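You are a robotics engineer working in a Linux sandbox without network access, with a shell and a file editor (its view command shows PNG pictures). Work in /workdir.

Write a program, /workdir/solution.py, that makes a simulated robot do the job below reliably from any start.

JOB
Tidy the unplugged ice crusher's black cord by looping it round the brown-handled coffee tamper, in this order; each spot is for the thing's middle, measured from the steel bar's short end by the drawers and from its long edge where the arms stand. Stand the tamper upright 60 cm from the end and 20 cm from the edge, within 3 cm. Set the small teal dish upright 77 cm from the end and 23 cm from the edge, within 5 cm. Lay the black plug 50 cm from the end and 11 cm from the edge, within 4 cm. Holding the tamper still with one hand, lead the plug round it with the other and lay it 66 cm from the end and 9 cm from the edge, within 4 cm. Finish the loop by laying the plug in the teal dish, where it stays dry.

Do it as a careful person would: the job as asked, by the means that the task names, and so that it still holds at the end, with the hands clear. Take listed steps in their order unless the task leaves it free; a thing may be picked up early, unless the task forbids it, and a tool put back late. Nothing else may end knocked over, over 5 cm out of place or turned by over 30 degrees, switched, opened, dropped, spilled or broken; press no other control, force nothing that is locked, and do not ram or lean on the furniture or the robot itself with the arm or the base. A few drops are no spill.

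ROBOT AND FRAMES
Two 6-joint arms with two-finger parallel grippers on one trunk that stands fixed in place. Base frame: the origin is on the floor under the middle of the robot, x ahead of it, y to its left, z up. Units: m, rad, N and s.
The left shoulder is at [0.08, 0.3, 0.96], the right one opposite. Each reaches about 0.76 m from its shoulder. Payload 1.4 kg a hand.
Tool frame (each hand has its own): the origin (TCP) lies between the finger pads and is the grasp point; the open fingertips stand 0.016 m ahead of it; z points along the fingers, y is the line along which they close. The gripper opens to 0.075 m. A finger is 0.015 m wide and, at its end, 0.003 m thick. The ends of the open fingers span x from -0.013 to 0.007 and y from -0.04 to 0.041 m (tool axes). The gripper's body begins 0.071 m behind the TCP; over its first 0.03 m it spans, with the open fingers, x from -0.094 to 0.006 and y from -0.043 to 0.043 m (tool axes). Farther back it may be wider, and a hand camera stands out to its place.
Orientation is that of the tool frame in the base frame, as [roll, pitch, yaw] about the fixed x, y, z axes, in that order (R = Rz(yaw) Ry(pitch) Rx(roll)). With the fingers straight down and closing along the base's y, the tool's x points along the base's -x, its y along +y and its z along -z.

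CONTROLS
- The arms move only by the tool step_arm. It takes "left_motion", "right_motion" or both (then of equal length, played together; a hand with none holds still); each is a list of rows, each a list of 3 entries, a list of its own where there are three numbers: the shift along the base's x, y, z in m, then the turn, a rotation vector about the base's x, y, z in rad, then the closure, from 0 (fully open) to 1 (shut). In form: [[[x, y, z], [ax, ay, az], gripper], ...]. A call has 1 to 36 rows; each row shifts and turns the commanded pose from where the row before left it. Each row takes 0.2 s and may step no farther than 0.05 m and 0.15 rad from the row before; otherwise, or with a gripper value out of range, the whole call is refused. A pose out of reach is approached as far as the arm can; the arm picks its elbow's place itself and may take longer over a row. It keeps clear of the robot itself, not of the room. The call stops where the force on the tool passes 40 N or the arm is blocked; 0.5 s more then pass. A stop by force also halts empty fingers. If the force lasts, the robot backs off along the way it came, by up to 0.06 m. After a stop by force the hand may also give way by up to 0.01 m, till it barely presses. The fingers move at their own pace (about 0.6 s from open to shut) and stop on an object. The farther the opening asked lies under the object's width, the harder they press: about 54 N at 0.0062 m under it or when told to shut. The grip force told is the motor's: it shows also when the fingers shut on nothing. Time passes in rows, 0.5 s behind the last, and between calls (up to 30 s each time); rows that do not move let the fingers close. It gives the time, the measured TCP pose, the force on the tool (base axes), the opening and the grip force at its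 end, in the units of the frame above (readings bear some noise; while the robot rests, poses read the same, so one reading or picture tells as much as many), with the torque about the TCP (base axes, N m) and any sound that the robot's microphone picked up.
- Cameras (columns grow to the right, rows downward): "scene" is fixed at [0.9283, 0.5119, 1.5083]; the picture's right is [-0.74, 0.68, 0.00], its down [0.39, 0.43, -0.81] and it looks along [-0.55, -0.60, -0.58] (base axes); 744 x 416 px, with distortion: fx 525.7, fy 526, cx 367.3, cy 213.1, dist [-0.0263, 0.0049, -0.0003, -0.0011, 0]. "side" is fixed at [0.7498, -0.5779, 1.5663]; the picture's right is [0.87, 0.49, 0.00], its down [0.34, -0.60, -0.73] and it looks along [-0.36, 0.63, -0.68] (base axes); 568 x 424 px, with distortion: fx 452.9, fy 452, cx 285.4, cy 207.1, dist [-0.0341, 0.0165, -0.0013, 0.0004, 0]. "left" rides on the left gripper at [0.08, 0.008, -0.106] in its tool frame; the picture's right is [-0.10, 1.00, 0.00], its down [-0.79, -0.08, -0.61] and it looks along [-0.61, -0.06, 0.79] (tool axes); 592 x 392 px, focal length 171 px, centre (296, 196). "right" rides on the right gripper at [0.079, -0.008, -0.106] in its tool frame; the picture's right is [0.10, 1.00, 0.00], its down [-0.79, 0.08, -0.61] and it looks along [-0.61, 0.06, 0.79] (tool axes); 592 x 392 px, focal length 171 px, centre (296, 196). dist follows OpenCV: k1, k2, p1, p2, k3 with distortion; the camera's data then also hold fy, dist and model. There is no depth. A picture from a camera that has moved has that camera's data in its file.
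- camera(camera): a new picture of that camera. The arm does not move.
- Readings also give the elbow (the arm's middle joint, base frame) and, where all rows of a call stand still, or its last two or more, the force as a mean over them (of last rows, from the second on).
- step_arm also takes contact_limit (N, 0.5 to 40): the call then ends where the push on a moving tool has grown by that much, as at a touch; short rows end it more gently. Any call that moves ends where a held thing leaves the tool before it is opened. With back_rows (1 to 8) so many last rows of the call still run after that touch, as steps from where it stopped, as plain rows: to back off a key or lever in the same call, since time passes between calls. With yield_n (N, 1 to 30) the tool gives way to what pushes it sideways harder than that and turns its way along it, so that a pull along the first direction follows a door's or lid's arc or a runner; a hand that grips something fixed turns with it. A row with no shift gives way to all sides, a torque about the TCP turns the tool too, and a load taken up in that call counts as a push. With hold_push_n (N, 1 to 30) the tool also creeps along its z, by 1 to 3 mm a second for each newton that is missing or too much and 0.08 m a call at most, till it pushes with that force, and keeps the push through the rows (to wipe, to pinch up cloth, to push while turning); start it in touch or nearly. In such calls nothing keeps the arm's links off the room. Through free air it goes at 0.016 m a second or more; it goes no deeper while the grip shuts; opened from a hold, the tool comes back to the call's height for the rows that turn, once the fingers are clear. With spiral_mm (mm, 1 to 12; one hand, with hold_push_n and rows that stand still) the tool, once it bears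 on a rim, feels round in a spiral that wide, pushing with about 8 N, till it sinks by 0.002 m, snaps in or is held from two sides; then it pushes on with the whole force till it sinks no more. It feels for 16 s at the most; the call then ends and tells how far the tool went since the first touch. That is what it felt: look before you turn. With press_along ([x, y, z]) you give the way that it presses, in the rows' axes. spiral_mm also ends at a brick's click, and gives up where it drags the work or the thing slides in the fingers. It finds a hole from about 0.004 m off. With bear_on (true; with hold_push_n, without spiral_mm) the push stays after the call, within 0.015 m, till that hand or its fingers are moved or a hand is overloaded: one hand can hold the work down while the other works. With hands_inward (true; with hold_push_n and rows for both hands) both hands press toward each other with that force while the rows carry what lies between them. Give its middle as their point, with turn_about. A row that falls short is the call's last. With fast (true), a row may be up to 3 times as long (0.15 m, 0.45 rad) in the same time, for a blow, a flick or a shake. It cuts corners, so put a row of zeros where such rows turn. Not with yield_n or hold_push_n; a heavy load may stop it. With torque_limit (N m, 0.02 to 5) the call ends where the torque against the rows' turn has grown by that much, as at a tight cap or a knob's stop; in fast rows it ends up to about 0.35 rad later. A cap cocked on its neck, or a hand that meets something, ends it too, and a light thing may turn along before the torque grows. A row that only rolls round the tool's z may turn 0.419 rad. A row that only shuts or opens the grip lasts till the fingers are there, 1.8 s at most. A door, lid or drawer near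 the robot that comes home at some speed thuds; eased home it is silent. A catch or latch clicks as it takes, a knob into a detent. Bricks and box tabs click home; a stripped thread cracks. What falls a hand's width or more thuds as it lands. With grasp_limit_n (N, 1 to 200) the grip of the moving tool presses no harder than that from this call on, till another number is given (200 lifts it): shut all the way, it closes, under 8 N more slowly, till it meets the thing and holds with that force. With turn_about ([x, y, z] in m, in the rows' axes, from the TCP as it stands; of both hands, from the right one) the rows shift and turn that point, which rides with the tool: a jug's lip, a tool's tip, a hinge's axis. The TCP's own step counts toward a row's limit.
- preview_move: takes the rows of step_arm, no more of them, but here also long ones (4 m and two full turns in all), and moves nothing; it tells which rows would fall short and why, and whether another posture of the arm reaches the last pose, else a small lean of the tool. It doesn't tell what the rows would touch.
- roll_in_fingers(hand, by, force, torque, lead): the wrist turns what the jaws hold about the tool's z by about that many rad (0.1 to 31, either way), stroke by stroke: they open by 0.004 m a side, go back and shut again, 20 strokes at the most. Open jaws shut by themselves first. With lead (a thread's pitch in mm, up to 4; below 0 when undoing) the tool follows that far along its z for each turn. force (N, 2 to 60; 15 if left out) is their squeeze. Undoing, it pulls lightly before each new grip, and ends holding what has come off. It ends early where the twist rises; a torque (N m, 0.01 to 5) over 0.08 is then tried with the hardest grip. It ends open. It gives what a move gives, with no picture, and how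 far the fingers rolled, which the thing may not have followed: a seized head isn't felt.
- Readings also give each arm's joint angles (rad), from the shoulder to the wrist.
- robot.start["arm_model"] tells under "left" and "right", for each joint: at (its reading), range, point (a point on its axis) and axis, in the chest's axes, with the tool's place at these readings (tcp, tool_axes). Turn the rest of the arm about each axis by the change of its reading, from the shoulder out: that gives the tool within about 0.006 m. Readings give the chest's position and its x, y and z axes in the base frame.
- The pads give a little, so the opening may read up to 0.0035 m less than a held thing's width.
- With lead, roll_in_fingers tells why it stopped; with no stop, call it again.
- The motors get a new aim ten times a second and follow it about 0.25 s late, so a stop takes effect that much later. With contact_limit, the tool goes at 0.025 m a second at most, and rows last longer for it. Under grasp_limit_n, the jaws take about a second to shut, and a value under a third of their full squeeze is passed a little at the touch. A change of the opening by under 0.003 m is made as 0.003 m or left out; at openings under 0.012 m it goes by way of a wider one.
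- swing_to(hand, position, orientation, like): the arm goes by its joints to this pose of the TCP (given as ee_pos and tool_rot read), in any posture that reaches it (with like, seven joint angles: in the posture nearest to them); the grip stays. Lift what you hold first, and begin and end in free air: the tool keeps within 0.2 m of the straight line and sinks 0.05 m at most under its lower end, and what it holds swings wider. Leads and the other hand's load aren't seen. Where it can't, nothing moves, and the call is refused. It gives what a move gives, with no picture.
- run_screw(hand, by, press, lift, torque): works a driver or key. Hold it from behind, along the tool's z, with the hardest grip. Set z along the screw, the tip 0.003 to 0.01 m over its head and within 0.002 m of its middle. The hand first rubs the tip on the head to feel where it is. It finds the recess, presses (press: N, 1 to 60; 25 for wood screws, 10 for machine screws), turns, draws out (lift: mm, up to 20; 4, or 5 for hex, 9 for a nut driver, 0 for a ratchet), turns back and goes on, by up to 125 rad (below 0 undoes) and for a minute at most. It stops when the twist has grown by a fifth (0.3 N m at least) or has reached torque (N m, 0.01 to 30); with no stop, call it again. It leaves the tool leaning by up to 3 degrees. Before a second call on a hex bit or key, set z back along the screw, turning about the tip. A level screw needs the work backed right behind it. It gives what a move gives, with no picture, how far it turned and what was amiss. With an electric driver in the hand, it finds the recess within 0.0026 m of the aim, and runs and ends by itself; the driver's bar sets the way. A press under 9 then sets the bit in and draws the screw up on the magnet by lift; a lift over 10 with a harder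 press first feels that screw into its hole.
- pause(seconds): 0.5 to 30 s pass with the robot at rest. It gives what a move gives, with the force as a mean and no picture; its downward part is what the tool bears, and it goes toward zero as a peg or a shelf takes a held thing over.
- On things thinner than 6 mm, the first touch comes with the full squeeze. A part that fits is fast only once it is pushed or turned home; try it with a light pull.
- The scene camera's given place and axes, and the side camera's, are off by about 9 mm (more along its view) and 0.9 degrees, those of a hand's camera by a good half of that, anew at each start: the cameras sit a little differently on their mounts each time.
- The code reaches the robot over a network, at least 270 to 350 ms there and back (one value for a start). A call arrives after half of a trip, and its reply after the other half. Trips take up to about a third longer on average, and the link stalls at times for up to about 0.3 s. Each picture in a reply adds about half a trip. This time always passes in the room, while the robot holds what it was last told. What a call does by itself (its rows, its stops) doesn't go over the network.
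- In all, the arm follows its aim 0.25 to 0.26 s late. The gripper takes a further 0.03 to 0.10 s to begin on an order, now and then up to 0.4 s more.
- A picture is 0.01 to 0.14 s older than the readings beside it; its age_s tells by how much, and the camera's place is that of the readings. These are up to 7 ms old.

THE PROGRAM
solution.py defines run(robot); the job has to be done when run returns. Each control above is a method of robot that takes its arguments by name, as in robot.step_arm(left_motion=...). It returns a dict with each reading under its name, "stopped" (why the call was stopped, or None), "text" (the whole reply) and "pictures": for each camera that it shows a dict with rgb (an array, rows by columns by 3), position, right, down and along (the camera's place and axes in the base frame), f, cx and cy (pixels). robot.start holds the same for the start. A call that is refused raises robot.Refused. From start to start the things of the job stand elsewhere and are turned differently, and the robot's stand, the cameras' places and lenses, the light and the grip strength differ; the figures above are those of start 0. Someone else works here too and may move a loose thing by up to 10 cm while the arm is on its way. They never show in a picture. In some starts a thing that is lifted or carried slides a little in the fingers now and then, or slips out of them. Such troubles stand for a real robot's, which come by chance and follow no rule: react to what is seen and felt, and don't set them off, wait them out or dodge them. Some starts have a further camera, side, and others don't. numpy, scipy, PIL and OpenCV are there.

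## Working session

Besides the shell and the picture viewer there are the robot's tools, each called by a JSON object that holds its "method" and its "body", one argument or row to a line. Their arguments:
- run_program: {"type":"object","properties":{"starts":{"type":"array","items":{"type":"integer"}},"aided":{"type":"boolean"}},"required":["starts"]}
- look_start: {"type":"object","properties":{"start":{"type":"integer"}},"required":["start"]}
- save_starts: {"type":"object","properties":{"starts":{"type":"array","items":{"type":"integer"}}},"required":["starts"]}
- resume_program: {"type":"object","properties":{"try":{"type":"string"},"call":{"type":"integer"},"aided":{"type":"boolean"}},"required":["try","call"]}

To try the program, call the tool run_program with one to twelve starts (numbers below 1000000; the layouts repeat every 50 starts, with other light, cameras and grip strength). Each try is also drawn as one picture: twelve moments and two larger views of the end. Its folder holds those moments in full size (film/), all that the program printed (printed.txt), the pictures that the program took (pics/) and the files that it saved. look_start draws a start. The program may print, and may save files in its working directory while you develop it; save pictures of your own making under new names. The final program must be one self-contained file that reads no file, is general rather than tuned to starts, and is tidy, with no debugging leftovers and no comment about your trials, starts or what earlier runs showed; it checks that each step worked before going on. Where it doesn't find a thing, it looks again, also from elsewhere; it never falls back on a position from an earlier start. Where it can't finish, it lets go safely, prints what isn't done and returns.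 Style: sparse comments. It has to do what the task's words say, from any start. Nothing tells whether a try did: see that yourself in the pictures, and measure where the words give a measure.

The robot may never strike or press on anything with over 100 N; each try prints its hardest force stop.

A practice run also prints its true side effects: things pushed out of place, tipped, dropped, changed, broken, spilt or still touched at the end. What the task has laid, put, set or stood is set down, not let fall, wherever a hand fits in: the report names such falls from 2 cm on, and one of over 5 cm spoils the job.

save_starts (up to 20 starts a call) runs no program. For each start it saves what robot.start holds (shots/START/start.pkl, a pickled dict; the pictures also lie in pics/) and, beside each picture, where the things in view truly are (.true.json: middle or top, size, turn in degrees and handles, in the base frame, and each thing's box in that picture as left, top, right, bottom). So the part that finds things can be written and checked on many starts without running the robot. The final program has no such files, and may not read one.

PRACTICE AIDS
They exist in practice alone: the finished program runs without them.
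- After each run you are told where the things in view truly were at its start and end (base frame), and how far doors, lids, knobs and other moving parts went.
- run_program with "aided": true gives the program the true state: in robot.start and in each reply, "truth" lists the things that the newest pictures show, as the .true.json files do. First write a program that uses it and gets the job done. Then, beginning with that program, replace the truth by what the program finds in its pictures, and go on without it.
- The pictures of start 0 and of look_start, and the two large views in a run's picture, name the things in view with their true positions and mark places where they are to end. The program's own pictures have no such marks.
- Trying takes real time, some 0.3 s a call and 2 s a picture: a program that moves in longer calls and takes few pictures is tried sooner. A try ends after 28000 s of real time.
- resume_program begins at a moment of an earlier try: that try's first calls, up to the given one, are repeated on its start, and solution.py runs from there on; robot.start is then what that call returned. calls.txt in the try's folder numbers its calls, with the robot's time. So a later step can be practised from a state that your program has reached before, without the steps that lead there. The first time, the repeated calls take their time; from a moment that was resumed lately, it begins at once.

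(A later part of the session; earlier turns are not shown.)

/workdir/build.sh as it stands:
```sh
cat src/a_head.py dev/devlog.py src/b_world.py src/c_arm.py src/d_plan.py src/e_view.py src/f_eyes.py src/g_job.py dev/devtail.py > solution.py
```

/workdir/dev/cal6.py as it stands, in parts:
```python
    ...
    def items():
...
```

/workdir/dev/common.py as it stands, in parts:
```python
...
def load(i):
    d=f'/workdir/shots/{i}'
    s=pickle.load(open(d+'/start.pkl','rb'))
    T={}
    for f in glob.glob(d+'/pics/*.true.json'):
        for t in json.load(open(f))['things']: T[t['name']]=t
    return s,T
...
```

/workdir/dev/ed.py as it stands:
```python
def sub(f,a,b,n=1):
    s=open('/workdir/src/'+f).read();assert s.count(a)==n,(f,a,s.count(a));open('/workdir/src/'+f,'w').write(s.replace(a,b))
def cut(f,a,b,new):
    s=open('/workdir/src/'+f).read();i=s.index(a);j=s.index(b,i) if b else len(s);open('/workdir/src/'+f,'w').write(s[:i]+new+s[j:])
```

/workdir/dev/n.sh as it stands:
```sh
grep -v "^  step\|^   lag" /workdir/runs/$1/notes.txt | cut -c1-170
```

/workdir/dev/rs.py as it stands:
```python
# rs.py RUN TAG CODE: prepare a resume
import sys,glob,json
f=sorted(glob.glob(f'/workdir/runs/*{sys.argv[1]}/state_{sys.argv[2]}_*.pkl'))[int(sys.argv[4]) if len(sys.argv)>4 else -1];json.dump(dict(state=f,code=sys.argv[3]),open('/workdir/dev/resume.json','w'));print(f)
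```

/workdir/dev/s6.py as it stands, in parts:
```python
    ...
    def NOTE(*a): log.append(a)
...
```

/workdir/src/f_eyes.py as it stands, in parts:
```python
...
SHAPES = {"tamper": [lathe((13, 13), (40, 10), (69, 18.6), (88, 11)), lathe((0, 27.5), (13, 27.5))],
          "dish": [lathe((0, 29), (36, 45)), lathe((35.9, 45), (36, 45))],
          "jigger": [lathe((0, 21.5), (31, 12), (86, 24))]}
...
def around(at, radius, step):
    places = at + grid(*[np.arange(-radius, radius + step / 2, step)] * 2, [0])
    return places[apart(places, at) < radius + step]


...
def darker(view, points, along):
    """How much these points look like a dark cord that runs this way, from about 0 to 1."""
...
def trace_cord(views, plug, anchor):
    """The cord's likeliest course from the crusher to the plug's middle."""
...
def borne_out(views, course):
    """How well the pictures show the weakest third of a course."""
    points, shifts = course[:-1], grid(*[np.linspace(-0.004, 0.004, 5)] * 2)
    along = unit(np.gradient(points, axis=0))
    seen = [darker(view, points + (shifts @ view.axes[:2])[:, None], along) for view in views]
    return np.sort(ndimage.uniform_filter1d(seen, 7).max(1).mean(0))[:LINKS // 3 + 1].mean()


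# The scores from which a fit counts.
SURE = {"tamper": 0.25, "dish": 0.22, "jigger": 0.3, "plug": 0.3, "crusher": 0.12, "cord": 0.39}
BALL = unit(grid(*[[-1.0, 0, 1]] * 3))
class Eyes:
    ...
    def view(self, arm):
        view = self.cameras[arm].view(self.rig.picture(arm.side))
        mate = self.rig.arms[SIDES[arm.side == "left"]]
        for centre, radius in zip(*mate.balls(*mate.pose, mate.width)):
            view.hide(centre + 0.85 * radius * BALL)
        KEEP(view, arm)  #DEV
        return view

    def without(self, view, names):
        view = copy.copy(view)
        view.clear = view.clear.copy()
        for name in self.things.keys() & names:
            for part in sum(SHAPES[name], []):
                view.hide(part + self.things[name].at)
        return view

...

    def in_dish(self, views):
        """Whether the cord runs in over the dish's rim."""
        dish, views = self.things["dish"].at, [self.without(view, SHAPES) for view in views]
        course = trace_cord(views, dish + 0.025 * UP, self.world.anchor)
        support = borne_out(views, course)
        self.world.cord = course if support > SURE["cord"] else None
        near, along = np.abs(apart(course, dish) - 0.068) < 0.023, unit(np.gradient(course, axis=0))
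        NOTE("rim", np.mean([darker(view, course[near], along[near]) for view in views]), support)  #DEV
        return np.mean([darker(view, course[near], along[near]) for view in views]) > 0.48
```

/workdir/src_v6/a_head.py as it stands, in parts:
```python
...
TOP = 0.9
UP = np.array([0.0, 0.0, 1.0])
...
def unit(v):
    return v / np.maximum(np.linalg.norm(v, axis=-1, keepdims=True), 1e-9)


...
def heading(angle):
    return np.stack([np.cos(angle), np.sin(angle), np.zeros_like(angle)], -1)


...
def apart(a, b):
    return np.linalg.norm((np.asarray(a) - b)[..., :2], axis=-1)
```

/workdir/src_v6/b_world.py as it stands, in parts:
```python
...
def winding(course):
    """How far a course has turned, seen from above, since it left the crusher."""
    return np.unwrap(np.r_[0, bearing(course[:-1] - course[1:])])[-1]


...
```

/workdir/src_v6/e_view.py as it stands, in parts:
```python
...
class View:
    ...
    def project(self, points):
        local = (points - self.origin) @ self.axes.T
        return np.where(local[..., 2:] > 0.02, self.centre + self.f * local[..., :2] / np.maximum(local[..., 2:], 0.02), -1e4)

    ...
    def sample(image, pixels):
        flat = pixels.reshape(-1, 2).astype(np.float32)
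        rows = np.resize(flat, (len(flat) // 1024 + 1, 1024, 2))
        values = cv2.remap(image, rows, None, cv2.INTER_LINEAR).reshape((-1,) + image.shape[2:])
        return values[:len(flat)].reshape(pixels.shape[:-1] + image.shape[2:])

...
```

```bash
cd /workdir/dev && export OMP_NUM_THREADS=1; python3 - <<'E'
from ed import *
sub('f_eyes.py','''# The scores from which a fit counts.
''','''def filled(view, dish):
    """How much the dish's middle is darker than its wall and of another colour."""
    ring = heading(np.radians(np.arange(0, 360, 10)))
    middle, wall, top = (view.sample(view.shade, view.project(points + 0.03 * UP))
                         for points in (around(dish, 0.026, 0.002), dish + 0.033 * ring, dish + 0.063 * ring))
    limit = 0.45 * np.percentile(wall[:, 0] - wall[:, 1], 30) + 0.55 * np.median(top[:, 0] - top[:, 1])
    return np.median(wall[:, 1]) - np.percentile(middle[:, 1], 8) + np.mean(middle[:, 0] - middle[:, 1] > limit)


# The scores from which a fit counts.
''')
cut('f_eyes.py','''    def in_dish(self, views):''',None,'''    def in_dish(self, views):
        """Whether something dark lies in the dish, and the cord runs in over its rim."""
        dish, views = self.things["dish"].at, [self.without(view, SHAPES) for view in views]
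        course = trace_cord(views, dish + 0.025 * UP, self.world.anchor)
        self.world.cord = course if borne_out(views, course) > SURE["cord"] else None
        near, along = np.abs(apart(course, dish) - 0.068) < 0.023, unit(np.gradient(course, axis=0))
        rim = np.mean([darker(view, course[near], along[near]) for view in views])
        inside = np.mean([filled(view, dish) for view in views])
        NOTE("rim", rim, "inside", inside, "support", borne_out(views, course))  #DEV
        return rim + min(inside, 0.9) > 1.05
''')
E
cd .. && sh build.sh; sh dev/n.sh 031_start295 | grep -v "^twists\|^way\|^bite" | sed -n '/hand0/,/bend/p' | head -50;  sh dev/n.sh 031_start254 | grep "^cord\|^rim"|tr '\n' ';'
```

```text
== hand0 call 34
plan plug right 50.514 tilt 48.0 y [-0.61   0.768 -0.197]
saw 12 plug 0.35 [311 415] was [323 411] 69 err [-8.  3.]
saw 15 plug 0.42 [316 411] was [287 385] 69 err [-3. -1.]
saw 17 plug 0.51 [320 411] was [316 411] 73 err [ 1. -1.]
cord 0.53 76 plug 73
saw 17 plug 0.51 [320 411] was None 73 err [ 1. -1.]
hand0 [320 411] th 73 true [321 415  21]
== hand1 call 60
plan plug right 48.42 tilt 48.0 y [-0.889  0.31  -0.336]
saw 19 plug 0.23 [331 530] was [320 411] 59 err [ 11. 118.]
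saw 20 plug 0.42 [322 413] was [320 411] 75 err [3. 1.]
saw 23 plug 0.21 [270 521] was [194 421] 73 err [-31.  97.]
saw 24 plug 0.37 [303 421] was [194 421] 69 err [ 1. -3.]
saw 26 plug 0.54 [305 423] was [303 421] 70 err [ 4. -1.]
cord 0.53 60 plug 70
saw 26 plug 0.54 [305 423] was None 70 err [ 4. -1.]
hand1 [305 423] th 70 true [303 427  21]
== hand2 call 91
plan plug right 52.066 tilt 48.0 y [0.249 0.947 0.202]
saw 28 plug 0.23 [314 522] was [305 423] 77 err [12. 98.]
saw 29 plug 0.52 [297 424] was [305 423] 70 err [-4.  0.]
saw 32 plug 0.41 [191 480] was [168 468] 37 err [-2.  2.]
saw 34 plug 0.47 [198 478] was [191 480] 35 err [ 4. -0.]
cord 0.54 36 plug 35
saw 34 plug 0.47 [198 478] was None 35 err [ 4. -0.]
hand2 [198 478] th 35 true [195 481  21]
== hand3 call 122
plan plug right 0.793 tilt 48.0 y [-0.599  0.8   -0.016]
saw 36 plug 0.47 [195 480] was [198 478] 37 err [2. 2.]
saw 39 plug 0.33 [ 75 743] was [ 59 751] -58 err [ 2. -1.]
saw 41 plug 0.53 [ 74 741] was [ 75 743] -59 err [ 1. -3.]
cord 0.5 -52 plug -59
saw 41 plug 0.53 [ 74 741] was None -59 err [ 1. -3.]
hand3 [ 74 741] th -59 true [ 75 747  21]
poke [-10.  39.] 0.033
== bend call 151
cord 0.49 -60 plug -46;cord 0.74 188 plug -170;cord 0.51 140 plug -43;cord 0.57 4 plug 11;cord 0.51 28 plug 16;cord 0.62 12 plug -2;cord 0.57 -28 plug -26;rim 0.492 0.135;
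```

{"method": "run_program", "body": {
  "starts": [223,224,225,226,228,230],
  "aided": true
}}

```text
start 223: the program ran to its end; ended at 433 s after 247 calls; force stops 0; side effects: none; picture: runs/032_start223/film.png
truly, at the start (base frame, m): coffee tamper middle [0.47, 0.026, 0.944], turned 72.0 degrees; steel bar top top [0.73, 0.45, 0.9], turned -90.0 degrees; olive dish middle [0.441, 0.285, 0.918], turned 55.0 degrees; ice crusher plug middle [0.527, -0.298, 0.921], turned -145.0 degrees; copper jigger middle [0.45, -0.4, 0.943], turned 90.0 degrees; ice crusher cord middle [0.544, -0.145, 0.914]; spoon drawer middle [0.573, -0.4, 0.722], slid to 0.0 (shut 0.0, open 0.46); ice maker flap middle [0.341, 0.665, 0.671], turned to -0.0 degrees (shut 0.0, open 95.0)
truly, at the end (base frame, m): coffee tamper middle [0.546, -0.09, 0.944], turned 47.0 degrees; steel bar top top [0.73, 0.45, 0.9], turned -90.0 degrees; olive dish middle [0.584, 0.088, 0.918], turned 59.0 degrees; ice crusher plug middle [0.585, 0.077, 0.922], turned -53.0 degrees; copper jigger middle [0.45, -0.4, 0.943], turned 90.0 degrees; ice crusher cord middle [0.557, -0.087, 0.962]; teaspoon middle [0.442, -0.275, 0.692], turned -78.0 degrees
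truly, parts that move: spoon drawer slides from 0 (shut) to 460 (open) mm: 0 at the start, 0 to 0 on the way, 0 at the end; ice maker flap turns from 0 (shut) to 95 (open) degrees: -0 at the start, -0 to -0 on the way, -0 at the end; ice crusher hopper drawer slides from 0 (shut) to 170 (open) mm: 0 at the start, 0 to 0 on the way, 0 at the end
start [172 389] th 124 true [172 395  21]
hand0 [ 45 749] th -50 true [ 50 756  17]
bend [ 78 580] th -103 true [ 78 583  16]
arch [209 601] 136
S3 [115 489] th -92 true [120 494  16]
S4 [ 78 653] th -101 true [ 74 658  16]
S5 [231 785] th -115 true [230 770  22] tamper [191 603] dish [229 781]

start 224: the program ran to its end; ended at 495 s after 267 calls; force stops 0; side effects: none; picture: runs/032_start224/film.png
truly, at the start (base frame, m): coffee tamper middle [0.542, 0.104, 0.944], turned -78.0 degrees; steel bar top top [0.73, 0.5, 0.9], turned -90.0 degrees; olive dish middle [0.446, 0.305, 0.918], turned -172.0 degrees; ice crusher plug middle [0.582, -0.169, 0.919], turned -59.0 degrees; copper jigger middle [0.45, -0.35, 0.943], turned 90.0 degrees; ice crusher cord middle [0.545, -0.113, 0.915]; spoon drawer middle [0.573, -0.35, 0.722], slid to 0.0 (shut 0.0, open 0.46); juice carton middle [0.465, 0.288, 0.596], turned -92.0 degrees; juice carton middle [0.462, 0.378, 0.596], turned -89.0 degrees; juice carton middle [0.462, 0.171, 0.596], turned -93.0 degrees; juice cupboard door middle [0.36, 0.189, 0.474], turned to 0.0 degrees (shut 0.0, open 105.0)
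truly, at the end (base frame, m): coffee tamper middle [0.55, -0.037, 0.944], turned -75.0 degrees; steel bar top top [0.73, 0.5, 0.9], turned -90.0 degrees; olive dish middle [0.588, 0.139, 0.918], turned -171.0 degrees; ice crusher plug middle [0.586, 0.139, 0.925], turned -70.0 degrees; copper jigger middle [0.45, -0.35, 0.943], turned 90.0 degrees; ice crusher cord middle [0.571, -0.038, 0.941]; teaspoon middle [0.442, -0.225, 0.692], turned -78.0 degrees
truly, parts that move: spoon drawer slides from 0 (shut) to 460 (open) mm: 0 at the start, 0 to 0 on the way, 0 at the end; juice cupboard door turns from 0 (shut) to 105 (open) degrees: 0 at the start, 0 to 0 on the way, 0 at the end; ice crusher hopper drawer slides from 0 (shut) to 170 (open) mm: 0 at the start, 0 to 0 on the way, 0 at the end
start [229 471] th 211 true [227 474  19]
hand0 [ 72 758] th 0 true [ 66 757  20]
bend [ 81 592] th -73 true [ 82 598  19]
arch [220 600] 74
S3 [111 497] th -52 true [110 502  19]
S4 [109 670] th -100 true [105 676  18]
S5 [237 780] th -121 true [231 782  25] tamper [195 606] dish [233 782]

start 225: the program ran to its end; ended at 606 s after 319 calls; force stops 1, the hardest at 40 N; side effects: none; picture: runs/032_start225/film.png
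truly, at the start (base frame, m): coffee tamper middle [0.463, 0.068, 0.944], turned 17.0 degrees; steel bar top top [0.78, 0.5, 0.9], turned -90.0 degrees; olive dish middle [0.657, 0.283, 0.918], turned 138.0 degrees; ice crusher plug middle [0.564, -0.316, 0.921], turned -113.0 degrees; copper jigger middle [0.5, -0.35, 0.943], turned 90.0 degrees; ice crusher cord middle [0.575, -0.16, 0.915]; spoon drawer middle [0.623, -0.35, 0.722], slid to 0.0 (shut 0.0, open 0.46); juice cupboard door middle [0.41, 0.189, 0.474], turned to 0.0 degrees (shut 0.0, open 105.0)
truly, at the end (base frame, m): coffee tamper middle [0.612, -0.036, 0.944], turned 17.0 degrees; steel bar top top [0.78, 0.5, 0.9], turned -90.0 degrees; olive dish middle [0.635, 0.145, 0.918], turned 143.0 degrees; ice crusher plug middle [0.63, 0.137, 0.921], turned -38.0 degrees; copper jigger middle [0.5, -0.35, 0.943], turned 90.0 degrees; lid middle [0.515, 0.288, 0.711], turned -92.0 degrees; ice crusher cord middle [0.604, -0.028, 0.97]
truly, parts that move: spoon drawer slides from 0 (shut) to 460 (open) mm: 0 at the start, 0 to 0 on the way, 0 at the end; juice cupboard door turns from 0 (shut) to 105 (open) degrees: 0 at the start, 0 to 0 on the way, 0 at the end; ice crusher hopper drawer slides from 0 (shut) to 170 (open) mm: 0 at the start, 0 to 0 on the way, 0 at the end; napkin drawer slides from 0 (shut) to 460 (open) mm: 0 at the start, 0 to 0 on the way, 0 at the end
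start [157 321] th 155 true [159 327  21]
carry d pose is now the measured one
hand0 [ 72 372] th 131 true [ 74 378  21]
hand1 [ 47 765] th -64 true [ 45 768  16]
bend [ 91 580] th -84 true [ 90 587  16]
arch [203 612] 150
S3 [117 498] th -106 true [114 504  20]
S4 [ 93 682] th -104 true [ 92 689  16]
S5 [235 783] th -112 true [225 780  21] tamper [207 607] dish [230 788]

start 226: the program ran to its end; ended at 446 s after 248 calls; force stops 0; side effects: none; picture: runs/032_start226/film.png
truly, at the start (base frame, m): coffee tamper middle [0.508, 0.036, 0.944], turned -167.0 degrees; steel bar top top [0.73, 0.45, 0.9], turned -90.0 degrees; olive dish middle [0.532, 0.235, 0.918], turned 123.0 degrees; ice crusher plug middle [0.543, -0.213, 0.921], turned 156.0 degrees; copper jigger middle [0.45, -0.4, 0.943], turned 90.0 degrees; spoon drawer middle [0.573, -0.4, 0.722], slid to 0.0 (shut 0.0, open 0.46); juice carton middle [0.462, 0.328, 0.596], turned -89.0 degrees; juice carton middle [0.465, 0.238, 0.596], turned -92.0 degrees; ice crusher cord middle [0.602, -0.086, 0.914]; juice carton middle [0.462, 0.121, 0.596], turned -93.0 degrees; ice maker flap middle [0.341, 0.665, 0.671], turned to -0.0 degrees (shut 0.0, open 95.0); juice cupboard door middle [0.36, 0.139, 0.474], turned to 0.0 degrees (shut 0.0, open 105.0)
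truly, at the end (base frame, m): coffee tamper middle [0.556, -0.094, 0.944], turned 169.0 degrees; steel bar top top [0.73, 0.45, 0.9], turned -90.0 degrees; olive dish middle [0.585, 0.091, 0.918], turned 123.0 degrees; ice crusher plug middle [0.576, 0.095, 0.926], turned -105.0 degrees; copper jigger middle [0.45, -0.4, 0.943], turned 90.0 degrees; ice crusher cord middle [0.566, -0.085, 0.934]; teaspoon middle [0.442, -0.275, 0.692], turned -78.0 degrees
truly, parts that move: spoon drawer slides from 0 (shut) to 460 (open) mm: 0 at the start, 0 to 0 on the way, 0 at the end; ice maker flap turns from 0 (shut) to 95 (open) degrees: -0 at the start, -0 to -0 on the way, -0 at the end; juice cupboard door turns from 0 (shut) to 105 (open) degrees: 0 at the start, 0 to 0 on the way, 0 at the end; ice crusher hopper drawer slides from 0 (shut) to 170 (open) mm: 0 at the start, 0 to 0 on the way, 0 at the end; napkin drawer slides from 0 (shut) to 460 (open) mm: 0 at the start, 0 to 0 on the way, 0 at the end
start [187 478] th 68 true [188 480  21]
hand0 [ 55 747] th -36 true [ 56 753  21]
bend [ 85 594] th -57 true [ 84 596  24]
arch [218 611] 68
S3 [ 90 504] th -41 true [ 90 504  24]
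S4 [ 87 673] th -69 true [ 86 675  22]
S5 [228 779] th -87 true [221 788  26] tamper [201 599] dish [230 784]

start 228: the program ran to its end; ended at 532 s after 292 calls; force stops 0; side effects: none; picture: runs/032_start228/film.png
truly, at the start (base frame, m): coffee tamper middle [0.459, 0.102, 0.944], turned -10.0 degrees; steel bar top top [0.78, 0.45, 0.9], turned -90.0 degrees; olive dish middle [0.482, 0.238, 0.918], turned -48.0 degrees; ice crusher plug middle [0.665, -0.306, 0.92], turned 12.0 degrees; copper jigger middle [0.5, -0.4, 0.943], turned 90.0 degrees; spoon drawer middle [0.623, -0.4, 0.722], slid to 0.0 (shut 0.0, open 0.46); ice crusher cord middle [0.734, -0.293, 0.909]; ice maker flap middle [0.391, 0.665, 0.671], turned to -0.0 degrees (shut 0.0, open 95.0)
truly, at the end (base frame, m): coffee tamper middle [0.605, -0.096, 0.944], turned -58.0 degrees; steel bar top top [0.78, 0.45, 0.9], turned -90.0 degrees; olive dish middle [0.632, 0.088, 0.918], turned -28.0 degrees; ice crusher plug middle [0.639, 0.077, 0.93], turned -9.0 degrees; copper jigger middle [0.5, -0.4, 0.943], turned 90.0 degrees; ice crusher cord middle [0.613, -0.094, 0.921]
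truly, parts that move: spoon drawer slides from 0 (shut) to 460 (open) mm: 0 at the start, 0 to 0 on the way, 0 at the end; ice maker flap turns from 0 (shut) to 95 (open) degrees: -0 at the start, -0 to -0 on the way, -0 at the end; ice crusher hopper drawer slides from 0 (shut) to 170 (open) mm: 0 at the start, 0 to 0 on the way, 0 at the end; ice crusher switch turns from 0 (shut) to 44 (open) degrees: -0 at the start, -0 to -0 on the way, -0 at the end
start [263 381] th -75 true [260 387  20]
hand0 [132 663] th -90 true [127 670  19]
hand1 [ 92 714] th -78 true [ 83 714  19]
bend [ 84 580] th -63 true [ 82 584  19]
carry d pose is now the measured one
arch [217 601] 26
S3 [112 493] th -56 true [112 498  19]
S4 [ 91 692] th -72 true [ 86 693  19]
S5 [232 777] th -110 true [234 770  30] tamper [200 597] dish [227 781]

start 230: the program ran to its end; ended at 478 s after 255 calls; force stops 0; side effects: none; picture: runs/032_start230/film.png
truly, at the start (base frame, m): coffee tamper middle [0.489, -0.038, 0.944], turned -146.0 degrees; steel bar top top [0.73, 0.45, 0.9], turned -90.0 degrees; olive dish middle [0.571, 0.212, 0.918], turned 79.0 degrees; ice crusher plug middle [0.546, -0.218, 0.919], turned -33.0 degrees; copper jigger middle [0.45, -0.4, 0.943], turned 90.0 degrees; ice crusher cord middle [0.536, -0.179, 0.912]; spoon drawer middle [0.573, -0.4, 0.722], slid to 0.0 (shut 0.0, open 0.46); ice maker flap middle [0.341, 0.665, 0.671], turned to -0.0 degrees (shut 0.0, open 95.0); juice cupboard door middle [0.36, 0.139, 0.474], turned to 0.0 degrees (shut 0.0, open 105.0)
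truly, at the end (base frame, m): coffee tamper middle [0.559, -0.095, 0.944], turned -159.0 degrees; steel bar top top [0.73, 0.45, 0.9], turned -90.0 degrees; olive dish middle [0.585, 0.084, 0.918], turned 85.0 degrees; ice crusher plug middle [0.583, 0.091, 0.924], turned -60.0 degrees; copper jigger middle [0.45, -0.4, 0.943], turned 90.0 degrees; ice crusher cord middle [0.569, -0.086, 0.941]; teaspoon middle [0.442, -0.275, 0.692], turned -78.0 degrees
truly, parts that move: spoon drawer slides from 0 (shut) to 460 (open) mm: 0 at the start, 0 to 0 on the way, 0 at the end; ice maker flap turns from 0 (shut) to 95 (open) degrees: -0 at the start, -0 to -0 on the way, -0 at the end; juice cupboard door turns from 0 (shut) to 105 (open) degrees: 0 at the start, 0 to 0 on the way, 0 at the end; ice crusher hopper drawer slides from 0 (shut) to 170 (open) mm: 0 at the start, 0 to 0 on the way, 0 at the end
start [194 476] th 235 true [191 475  19]
hand0 [ 57 737] th 12 true [ 55 737  19]
bend [ 77 606] th -63 true [ 74 605  19]
arch [218 608] 54
S3 [115 496] th -44 true [109 494  19]
S4 [ 91 672] th -86 true [ 88 669  21]
S5 [235 778] th -118 true [228 784  24] tamper [204 598] dish [230 777]
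```

```bash
cd /workdir/dev && export OMP_NUM_THREADS=1; S=255 python3 sc.py 223:hand0,bend,S3,S4,S5 225:hand1,bend,S3,S4,S5
```

```text
(no output)
```

View /workdir/view/m.png

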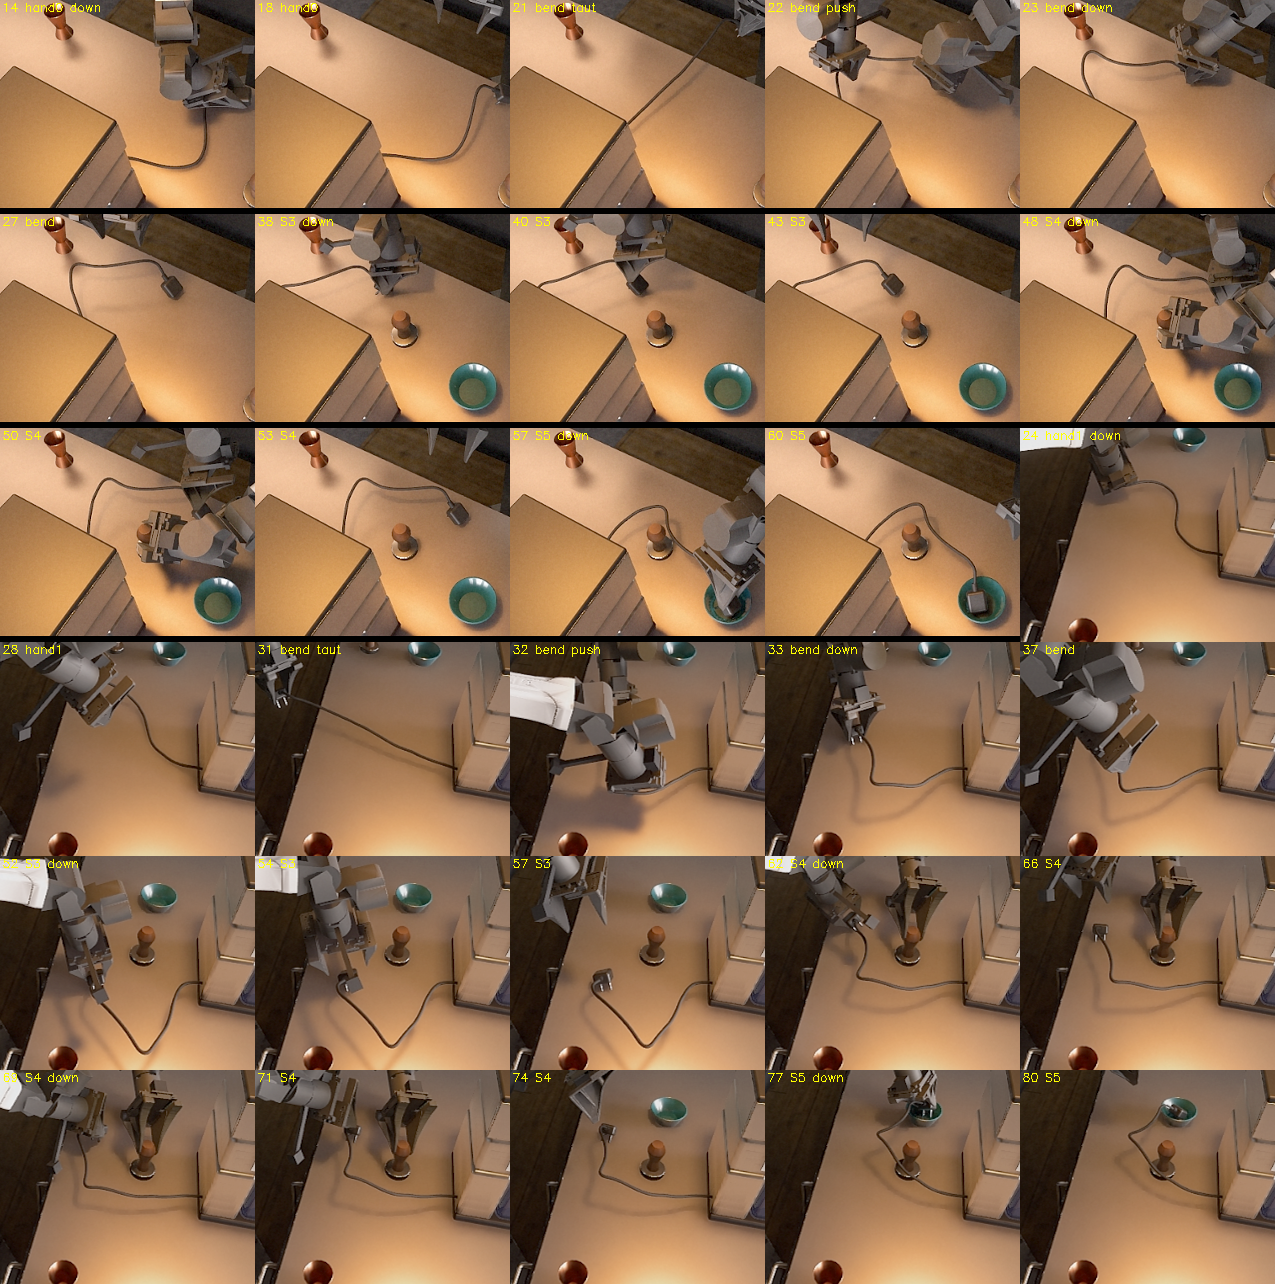

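View /workdir/runs/032_start225/film.png

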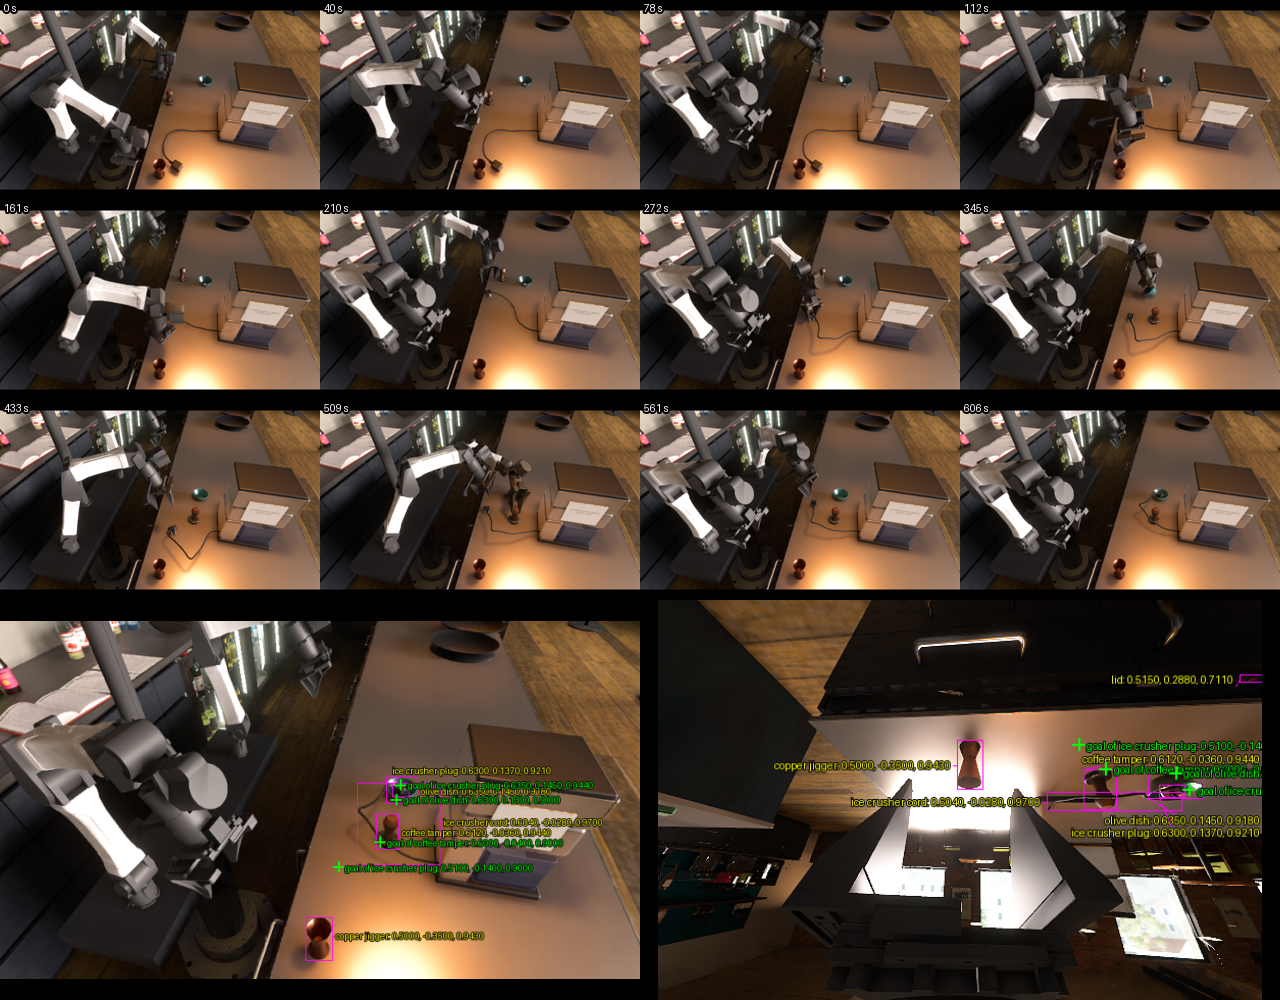

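```bash
cd /workdir/dev && export OMP_NUM_THREADS=1; cat > s13.py <<'E'
from pp import *
for run in sorted(sum((glob.glob(f'/workdir/runs/{a}*') for a in sys.argv[1:]),[])):
    L=pickle.load(open(run+'/log.pkl','rb'));C=pickle.load(open(run+'/cal.pkl','rb'));out={}
    for k in sorted(C):
        for s in C[k]['saw']:
            if s['course'] is not None: out[L[k][0]]=s
    T={t['name']:t for e in L for t in e[1].get('truth') or []};c=T['ice crusher cord']
    f=lambda t:' '.join('%3d'%z for z in 1000*(out[t]['course'][4:33:5,2]-TOP))+' tw%4d'%np.degrees(winding(out[t]['course'])) if t in out else '-'
    print(run[-3:],'bend',f('bend'),'| S4',f('S4'),'| end z',round(1000*(c['centre'][2]-TOP)),(1000*np.array(c.get('size',0))).round())
E
python3 s13.py 028 029 031 032; grep -h "^rim" ../runs/032*/notes.txt
```

```text
206 bend  13   3   6  16  14  10 tw-100 | S4  26  21  15  17  10  17 tw-100 | end z 24 0
208 bend  13   3  12  43  27   3 tw -60 | S4   6   4  26  54  31  24 tw -83 | end z 32 0
209 bend   6   3  12  38  31  21 tw -60 | S4  22  16  23  42  30  31 tw -75 | end z 30 0
211 bend  21   6  28  66  73  62 tw -43 | S4  30  11  25  65  70  68 tw -67 | end z 40 0
214 bend  13   3   3   6   3   3 tw -52 | S4  10   3   3   3   3   3 tw -51 | end z 19 0
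215 bend   6   2   2   2   6  32 tw -83 | S4   6   3   6  11  20  29 tw -68 | end z 20 0
218 bend   9  11  47  67  27   6 tw -52 | S4  13   5  36  67  52  33 tw -83 | end z 43 0
219 bend  10   8   8   9  10  11 tw -91 | S4  13   3   3  18   8  18 tw-100 | end z 25 0
221 bend  13   3   3   3   9   3 tw -75 | S4  10   3   3   3   3   3 tw -75 | end z 25 0
222 bend  17   3  17  40  38  44 tw -68 | S4  20   9  23  33  24  35 tw -92 | end z 33 0
258 bend  19   5  14  47  30  12 tw -92 | S4   6   3  18  44  19  15 tw -83 | end z 42 0
265 bend  10   3   3   3  12  23 tw -68 | S4   9  11   6  12  17  23 tw -75 | end z 19 0
268 bend  18   9  36  70  41  26 tw -68 | S4  13   9  37  68  48  39 tw -83 | end z 48 0
254 bend  38  34  61  56  53  29 tw  27 | S4  16  23  40  39  51  40 tw -27 | end z 47 0
295 bend  30   2  25  63  67  48 tw -35 | S4  23   7  22  56  51  31 tw -52 | end z 47 0
296 bend  51  71  91 103 115 103 tw-204 | S4  18   8  50  76  51  19 tw -44 | end z 43 0
223 bend  35  43  69  80  78  72 tw-108 | S4  35  47  73  80  78  76 tw-108 | end z 62 0
224 bend  15   6  11  16  24   8 tw -83 | S4  10   6  26  47  28  21 tw-100 | end z 41 0
225 bend  34  46  59  67  65  57 tw -68 | S4  48  68  82  90  86  78 tw-108 | end z 70 0
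226 bend  19   3  27  57  50  54 tw -67 | S4  17   3  27  56  35  41 tw -68 | end z 34 0
228 bend  13   3   3   3   3   3 tw -60 | S4   8   7  11   7  12   8 tw -75 | end z 21 0
230 bend  17   3   5  15  16   5 tw -76 | S4   2   2   2  19   3   3 tw -92 | end z 41 0
rim 0.788 inside 0.925 support 0.485
rim 0.708 inside 1.468 support 0.101
rim 0.784 inside 1.111 support 0.487
rim 0.838 inside 1.227 support 0.423
rim 0.826 inside 0.969 support 0.356
rim 0.766 inside 1.393 support 0.276
```

```bash
cd /workdir/dev && export OMP_NUM_THREADS=1; cat > s14.py <<'E'
from pp import *
for run in sorted(sum((glob.glob(f'/workdir/runs/{a}*') for a in sys.argv[1:]),[])):
    L=pickle.load(open(run+'/log.pkl','rb'));out={}
    for e in L:
        T={t['name']:t for t in e[1].get('truth') or []}
        if 'ice crusher cord' in T and 'scene' in e[1]['pictures']: out[e[0]]=round(1000*(T['ice crusher cord']['centre'][2]-TOP))
    print(run[-3:],' '.join('%3s'%out.get(t,'-') for t in ('start','hand0 down','hand0','hand1','bend taut','bend push','bend down','bend','S3 down','S3','S4 down','S4','S5 down','S5')))
print([t for e in L for t in e[1].get('truth') or [] if t['name']=='ice crusher plug'][-1])
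E
echo "    sta h0d  h0  h1 tau pus dow ben S3d  S3 S4d  S4 S5d  S5"; python3 s14.py 028 029 031 032
```

```text
    sta h0d  h0  h1 tau pus dow ben S3d  S3 S4d  S4 S5d  S5
206  11  11   9   -  17  17  10  14  16  13  17  14  33  24
208  12  13  12   -  22  15  13  26  28  26  28  26  49  32
209  15  22  19   -  33  21  16  26  26  27  31  24  35  30
211  13  14  13   -  25  20  20  42  39  45  36  39  47  40
214  15  12  12   -  18  20  11  11  11  11  10  10  17  19
215  16  16  14   -  26  18  15  17  16  17  19  16  22  20
218  15  14  15   -  17  16  17  32  30  30  29  31  51  43
219  14  18  11   -  15  14  10  11  12  11  11  16  29  25
221  10  10  11   -  14  20  11  10   9  10  10  10  17  25
222  15  17  15   -  27  19  19  32  22  29  28  26  37  33
258  12  11  12   -  16  14  13  25  27  25  23  25  32  42
265  16  17  15   -  18  33  17  18  17  18  24  17  22  19
268  15  14  14   -  18  15  18  34  33  32  35  33  41  48
254  51  56  17  21  34  45  44  44  32  33  31  33  45  47
295  13  14  13  13  24  19  22  37  31  36  42  33  45  47
296  52  68  62  49  59  74  69  82  41  41  44  39  37  43
223  14  16  30   -  55  61  70  64  67  61  65  63  68  62
224  15  36  16   -  19  19  14  14  14  14  14  26  37  41
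225  15  14  15  31  53  64  77  71  63  65  56  70  75  70
226  14  15  14   -  27  19  19  37  41  37  31  33  34  34
228   9  10  10  10  16  16   9  10  10  10  10  10  13  21
230  12  18  13   -  17  24  13  12  11  12  12  13  27  41
{'name': 'ice crusher plug', 'centre': [0.583, 0.091, 0.924], 'size': [0.036, 0.04, 0.043], 'yaw': -60.0, 'tilt': 66, 'foot_top_z': [0.896, 0.952]}
```

```bash
cd /workdir/dev && export OMP_NUM_THREADS=1; cat > s15.py <<'E'
from pp import *
for run in sorted(sum((glob.glob(f'/workdir/runs/{a}*') for a in sys.argv[1:]),[])):
    L=pickle.load(open(run+'/log.pkl','rb'));C=pickle.load(open(run+'/cal.pkl','rb'));out={};tw={}
    for e in L:
        T={t['name']:t for t in e[1].get('truth') or []}
        if 'ice crusher plug' in T and 'scene' in e[1]['pictures']: out[e[0]]=T['ice crusher plug'].get('tilt',0)
    for k in sorted(C):
        for s in C[k]['saw']:
            if s['course'] is not None: tw[L[k][0]]=(round(np.degrees(s['twist'])),round(np.degrees(np.arctan2(s['axes'][2,0],s['axes'][2,2]))),round(np.degrees(np.arcsin(-s['axes'][2,1]))))
    print(run[-3:],' '.join('%3s'%out.get(t,'-') for t in ('start','hand0 down','hand0','hand1 down','hand1','bend taut','bend down','bend','S3','S4','S5')),*[tw.get(t,'') for t in('start','hand0','hand1','bend')])
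E
echo "    sta h0d  h0 h1d  h1 tau dow ben  S3  S4  S5"; python3 s15.py 028 029 031 032;for r in 223 225; do sh n.sh 032_start$r | sed -n '/== hand0/,/== bend/p' | grep -B14 "^plan" | grep -v "^bite\|way\|^saw\|^cord" | grep "^plan\|-1[0-9][0-9]\.\|-2[0-9][0-9]" ; done; S=320 N=5 BARE=1 python3 zc.py 223:start,hand0 225:hand0,hand1
```

```text
    sta h0d  h0 h1d  h1 tau dow ben  S3  S4  S5
206  17  42  46   -   -  38  39  77  82  90  61 (207, 52, -18) (-22, -36, -25)  (-95, -81, -2)
208  21  15  20   -   -  15  14  81  79  90  59 (135, 3, -15) (48, 2, -21)  (-83, -83, 2)
209   8  17   0   -   -   9   9  61  59  67  59 (86, -11, -24) (-34, 72, 2)  (-64, -60, 10)
211   5   7   5   -   -   5   4  90  90  90  89 (13, 2, -7) (-63, -6, -2)  (-54, -95, 20)
214   5  16  16   -   -  26  25  22  22  24  12 (154, -10, -7) (-19, 2, -18)  (-48, -1, -23)
215   1   3   7   -   -   7   6   0   3   1   3 (-57, 5, -5) (-79, -2, -7)  (-83, -2, 6)
218   6  21  13   -   -  17  16  70  70  70  70 (128, 2, -7) (23, 2, -15)  (-74, -72, 0)
219   9  10  23   -   -  25  24  23  24  70  59 (161, -5, -7) (-8, -2, -25)  (-83, -7, -26)
221  30  31  44   -   -  39  39  30  30  30  20 (-69, -1, -30) (-80, -28, -34)  (-65, -2, -34)
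222   6  13   7   -   -   7   7  50  56  62  83 (103, 3, -3) (-38, 0, -8)  (-74, -49, 24)
258  21  23  24   -   -  25  24  90  90  90  84 (136, 6, -16) (28, 0, -23)  (-98, -85, -4)
265   1   1   6   -   -  11   3   5   8   1   4 (-60, -1, -5) (-70, -8, -8)  (-72, -2, 4)
268   6  25  15   -   -  20  15  70  70  70  89 (128, -8, -9) (34, -3, -23)  (-78, -71, 1)
254  32  59  90  54  90 104  95  86  90  90  96 (-46, 0, -32) (-170, 90, -5) (-43, -76, 0) (16, 89, -1)
295   6   3  10  16   6   5   8  90  90  90  90 (74, -2, -3) (73, 4, -7) (70, 1, -3) (-40, -90, 6)
296   7  38  45  46  90  94  94  90  29  69  90 (-17, 3, -14) (278, 0, 48) (232, -8, 75) (-208, -103, 76)
223   9   9  40   -   -  41  40  45  45  45  37 (124, 0, -6) (-50, -3, 42)  (-103, 2, 39)
224  27  17  26   -   -  27  27  27  27  70  71 (211, -3, -28) (0, 0, -25)  (-73, -6, -26)
225   4   6   4  16  45  46  45  45  43  45  41 (155, 3, 6) (131, 9, 1) (-64, -2, 47) (-84, -3, 45)
226   7   5   7   -   -   7   7  90  90  90  90 (68, 4, -4) (-36, -6, -7)  (-57, -96, 22)
228  26  29  27  18  27  30  30  27  27  27  22 (-75, 4, -24) (-90, 7, -27) (-78, 2, -31) (-63, -6, -26)
230  27  29  28   -   -  30  30  28  28  46  66 (235, 2, -22) (12, -3, -32)  (-63, -4, -29)
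plan plug right 3.263 tilt 36.0 y [-0.856 -0.51   0.086]
plan plug right 24.908 tilt 20.0 y [-0.869  0.364 -0.334]
plan plug right 2.916 tilt 24.0 y [-0.747 -0.643  0.17 ]
```

```bash
cd /workdir/dev && for r in 028_start206 028_start209 028_start222 032_start223 032_start225 032_start226 032_start224 031_start295; do echo $r; sh n.sh $r | sed -n '/== hand0/,/== bend/p' | awk '/^==|^saw|^cord/{f=0} /^twists/{if(!f){l=$0;f=1}} /^plan/{print "  ",substr(l,1,110)} /^hand/{print "  ",$0}'; done; grep -B3 -A8 "passed its limit" ../runs/032_start225/notes.txt | cut -c1-150
```

```text
028_start206
   twists [207. 197.  -3.   7.  17.  37.  37.] lean [ 0.  0.  0.  0.  0. 15. 15.] 8.605
   hand0 [ 27 774] th -22 true [ 30 776  21]
028_start209
   twists [ 86.  76. -54. -64. -64. -44. -44.] lean [ 0.  2.  6.  5.  5. 22. 22.] 2.211
   hand0 [ 63 772] th -34 true [ 52 757  21]
028_start222
   twists [103.  83. -37. -37. -27.  23.  23.] lean [ 0.  0. 19. 32. 32.  0.  0.] 5.766
   hand0 [ 70 745] th -38 true [ 70 749  21]
032_start223
   twists [124. 114. -66. -56. -56. -66. -66.] lean [0. 7. 7. 0. 0. 0. 0.] 3.263
   hand0 [ 45 749] th -50 true [ 50 756  17]
032_start225
   twists [155. 145.  -5.  15.  15.  35.  35.] lean [ 0.  3. 20. 17. 11. 51. 51.] 24.908
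   hand0 [ 72 372] th 131 true [ 74 378  21]
   twists [131. 121. -59. -59. -59. -59. -59.] lean [ 0.  5.  0.  0.  0. 11. 11.] 2.916
   hand1 [ 47 765] th -64 true [ 45 768  16]
032_start226
   twists [ 68.  48. -52. -52. -52.   8.   8.] lean [ 0.  0.  0.  6. 12.  0.  0.] 2.186
   hand0 [ 55 747] th -36 true [ 56 753  21]
032_start224
   twists [211. 201.  51.   1.  21.  21.  41.  41.] lean [ 0.  3. 32. 17. 22. 16. 44. 44.] 14.788
   hand0 [ 72 758] th 0 true [ 66 757  20]
031_start295
   twists [34. 34. 24. 24.] lean [0. 0. 0. 0.] 7.314
   hand0 [320 411] th 73 true [321 415  21]
   twists [167. 167. 147. 147.] lean [ 0.  7. 11.  5.] 14.975
   hand1 [305 423] th 70 true [303 427  21]
   twists [161. 161. 131. 131.] lean [ 0.  5. 19. 12.] 14.266
   hand2 [198 478] th 35 true [195 481  21]
   twists [ 35.  25. -45.  -5.  -5.] lean [0. 0. 0. 0. 0.] 0.793
   hand3 [ 74 741] th -59 true [ 75 747  21]
  step right 8 t 254.2 [0.573, -0.1829, 0.9428] F [-2.2, -0.7, 0.6] w 0.0 11.2  right hand out of reach, approached as far as the arm can: row 1 (row 
  step right 7 t 255.4 [0.5725, -0.183, 0.9453] F [0.0, -0.7, 0.4] w 0.0 12.0  right hand out of reach, approached as far as the arm can: row 1 (row 1
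  step right 3 t 257.4 [0.574, -0.1611, 0.9461] F [-0.3, 2.3, 0.0] w 0.075 0.0 
  step right 11 t 259.6 [0.5641, -0.1857, 1.0605] F [4.1, 4.1, 0.5] w 0.075 0.0 stopped in row 8 (right hand): the force on the tool passed its limit 
  step right 9 t 262.4 [0.3201, -0.3473, 1.082] F [4.1, 0.5, 4.2] w 0.075 0.0  stops so far: 1, the hardest at 40 N
  step left 5 t 264.2 [0.5488, -0.0566, 0.9642] F [-0.3, 0.5, 0.7] w 0.035 60.3  stops so far: 1, the hardest at 40 N
   lag [-0.003  0.003  0.   ]
  step left 5 t 266.3 [0.5159, -0.064, 0.9457] F [-5.8, 4.1, -3.2] w 0.035 60.0  stops so far: 1, the hardest at 40 N
   lag [-0.004  0.001 -0.009]
  step left 3 t 267.9 [0.489, -0.0597, 0.9419] F [3.1, -0.9, -0.8] w 0.035 59.8  stops so far: 1, the hardest at 40 N
   lag [-0.001  0.001 -0.01 ]
  step left 1 t 269.2 [0.4897, -0.0603, 0.9501] F [9.4, -6.3, 1.1] w 0.035 60.0  stops so far: 1, the hardest at 40 N
```

```bash
cd /workdir/dev && export OMP_NUM_THREADS=1; grep -B14 -A1 "passed its limit" ../runs/032_start225/notes.txt | cut -c1-420; cat > s16.py <<'E'
from s6 import *
run=glob.glob(f'/workdir/runs/*{sys.argv[1]}')[-1];L=pickle.load(open(run+'/log.pkl','rb'))
for k,e in enumerate(L):
    if e[0]=='bend push': r=e[2];print(k,{a:b for a,b in r.items() if 'joint' in a or 'elbow' in a or 'ee_pos' in a or 'rot' in a})
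E
python3 s16.py 225; ls ../runs/032_start225 ../runs/032_start225/film; grep -n " 25[0-9]\.\| 26[0-2]\." ../runs/032_start225/calls.txt | cut -c1-200
```

```text
  step right 4 t 237.1 [0.5482, 0.0014, 0.9209] F [7.1, 4.8, 5.3] w 0.0 11.8 
over 0.017
  step right 2 t 238.4 [0.5475, 0.0015, 0.928] F [-9.3, -6.1, -2.7] w 0.0 11.6 
  step right 32 t 245.7 [0.5711, -0.1999, 0.9334] F [-6.8, 5.4, -3.2] w 0.0 12.0 
  step left 32 t 245.7 [0.5113, -0.0323, 0.9523] F [-11.5, 5.0, -3.9] w 0.035 60.1 
lag [0.023 0.035 0.006] [-0.021 -0.002 -0.003] None
  step right 5 t 248.1 [0.572, -0.1931, 0.9385] F [-1.1, -1.4, 0.1] w 0.0 11.6  right hand out of reach, approached as far as the arm can: row 5 (row 5: the arm can't take that pose from this posture; short by 0.006 m and 0.017 rad)
  step right 4 t 249.4 [0.5734, -0.19, 0.9396] F [-0.8, -0.4, -0.2] w 0.0 12.0  right hand out of reach, approached as far as the arm can: row 2 (row 2: the arm can't take that pose from this posture; short by 0.012 m and 0.035 rad)
  step right 2 t 250.7 [0.5749, -0.1827, 0.9403] F [-0.7, -0.2, 0.9] w 0.0 11.6  right hand out of reach, approached as far as the arm can: row 2 (row 2: the arm can't take that pose from this posture; short by 0.013 m and 0.035 rad)
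  step right 3 t 252.1 [0.5749, -0.1826, 0.9402] F [-0.6, -0.2, 0.8] w 0.0 11.3 
  step right 9 t 253.2 [0.5745, -0.1823, 0.9403] F [-1.3, -1.8, -0.1] w 0.0 11.9  right hand out of reach, approached as far as the arm can: row 1 (row 1: the arm can't take that pose from this posture; short by 0.008 m and 0.0 rad)
  step right 8 t 254.2 [0.573, -0.1829, 0.9428] F [-2.2, -0.7, 0.6] w 0.0 11.2  right hand out of reach, approached as far as the arm can: row 1 (row 1: the arm can't take that pose from this posture; short by 0.008 m and 0.0 rad)
  step right 7 t 255.4 [0.5725, -0.183, 0.9453] F [0.0, -0.7, 0.4] w 0.0 12.0  right hand out of reach, approached as far as the arm can: row 1 (row 1: the arm can't take that pose from this posture; short by 0.009 m and 0.0 rad)
  step right 3 t 257.4 [0.574, -0.1611, 0.9461] F [-0.3, 2.3, 0.0] w 0.075 0.0 
  step right 11 t 259.6 [0.5641, -0.1857, 1.0605] F [4.1, 4.1, 0.5] w 0.075 0.0 stopped in row 8 (right hand): the force on the tool passed its limit at 40 N (the readings are from after the stop); the commanded pose is now the measured one stops so far: 1, the hardest at 40 N stopped in row 8 (right hand): the force on the tool passed its limit at 40 N (the readings are from after the stop); the commanded pose is no
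  step right 9 t 262.4 [0.3201, -0.3473, 1.082] F [4.1, 0.5, 4.2] w 0.075 0.0  stops so far: 1, the hardest at 40 N
32 {'left_ee_pos': [0.5113, -0.0323, 0.9523], 'left_tool_rot': [3.129, 0.651, 1.948], 'left_joint angles': [0.569, 0.836, 0.0, 0.829, 0.918, 1.218, -0.518], 'left_elbow': [0.2419, 0.1842, 1.1371], 'right_ee_pos': [0.5711, -0.1999, 0.9334], 'right_tool_rot': [3.053, 0.468, 3.075], 'right_joint angles': [0.182, 0.735, 0.0, 1.031, 0.901, 1.593, 0.222], 'right_elbow': [0.2541, -0.2642, 1.1562], "left joints allow a turn about the tool's z of": [1.571, -2.618], "right joints allow a turn about the tool's z of": [1.745, -2.269]}
../runs/032_start225:
cal.pkl
calls.txt
film
film.png
log.pkl
notes.txt
pics
printed.txt
solution.py
state_S3_202.pkl
state_S4_232.pkl
state_S5_294.pkl
state_bend_103.pkl
state_hand0_40.pkl
state_hand1_65.pkl
state_park_22.pkl

../runs/032_start225/film:
00_0s.png
01_40s.png
02_78s.png
03_112s.png
04_161s.png
05_210s.png
06_272s.png
07_345s.png
08_433s.png
09_509s.png
10_561s.png
11_606s.png
126:126 250.7 s step_arm
127:127 252.1 s step_arm
128:128 253.2 s step_arm
129:129 254.2 s step_arm
130:130 255.4 s step_arm
131:131 257.4 s step_arm
132:132 259.6 s step_arm
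133:133 262.4 s step_arm
```

```bash
cd /workdir && python3 dev/rs.py 032_start225 bend "
r=job.rig.robot;job.rig.note(r.start)
for c in ('scene','right','left'): job.rig.picture(c)
print(r.start['text'][:900])
print(job.plan.gaps(job.right,*job.right.pose,0))
for d in ([0,0,.03],[0,.02,0],[0,-.02,0],[-.02,0,0],[.02,0,0],[0,-.01,.03]): print(d,r.preview_move(right_motion=[[d,[0,0,0],1]])['text'][:200])
"
```

```text
/workdir/runs/032_start225/state_bend_103.pkl
```

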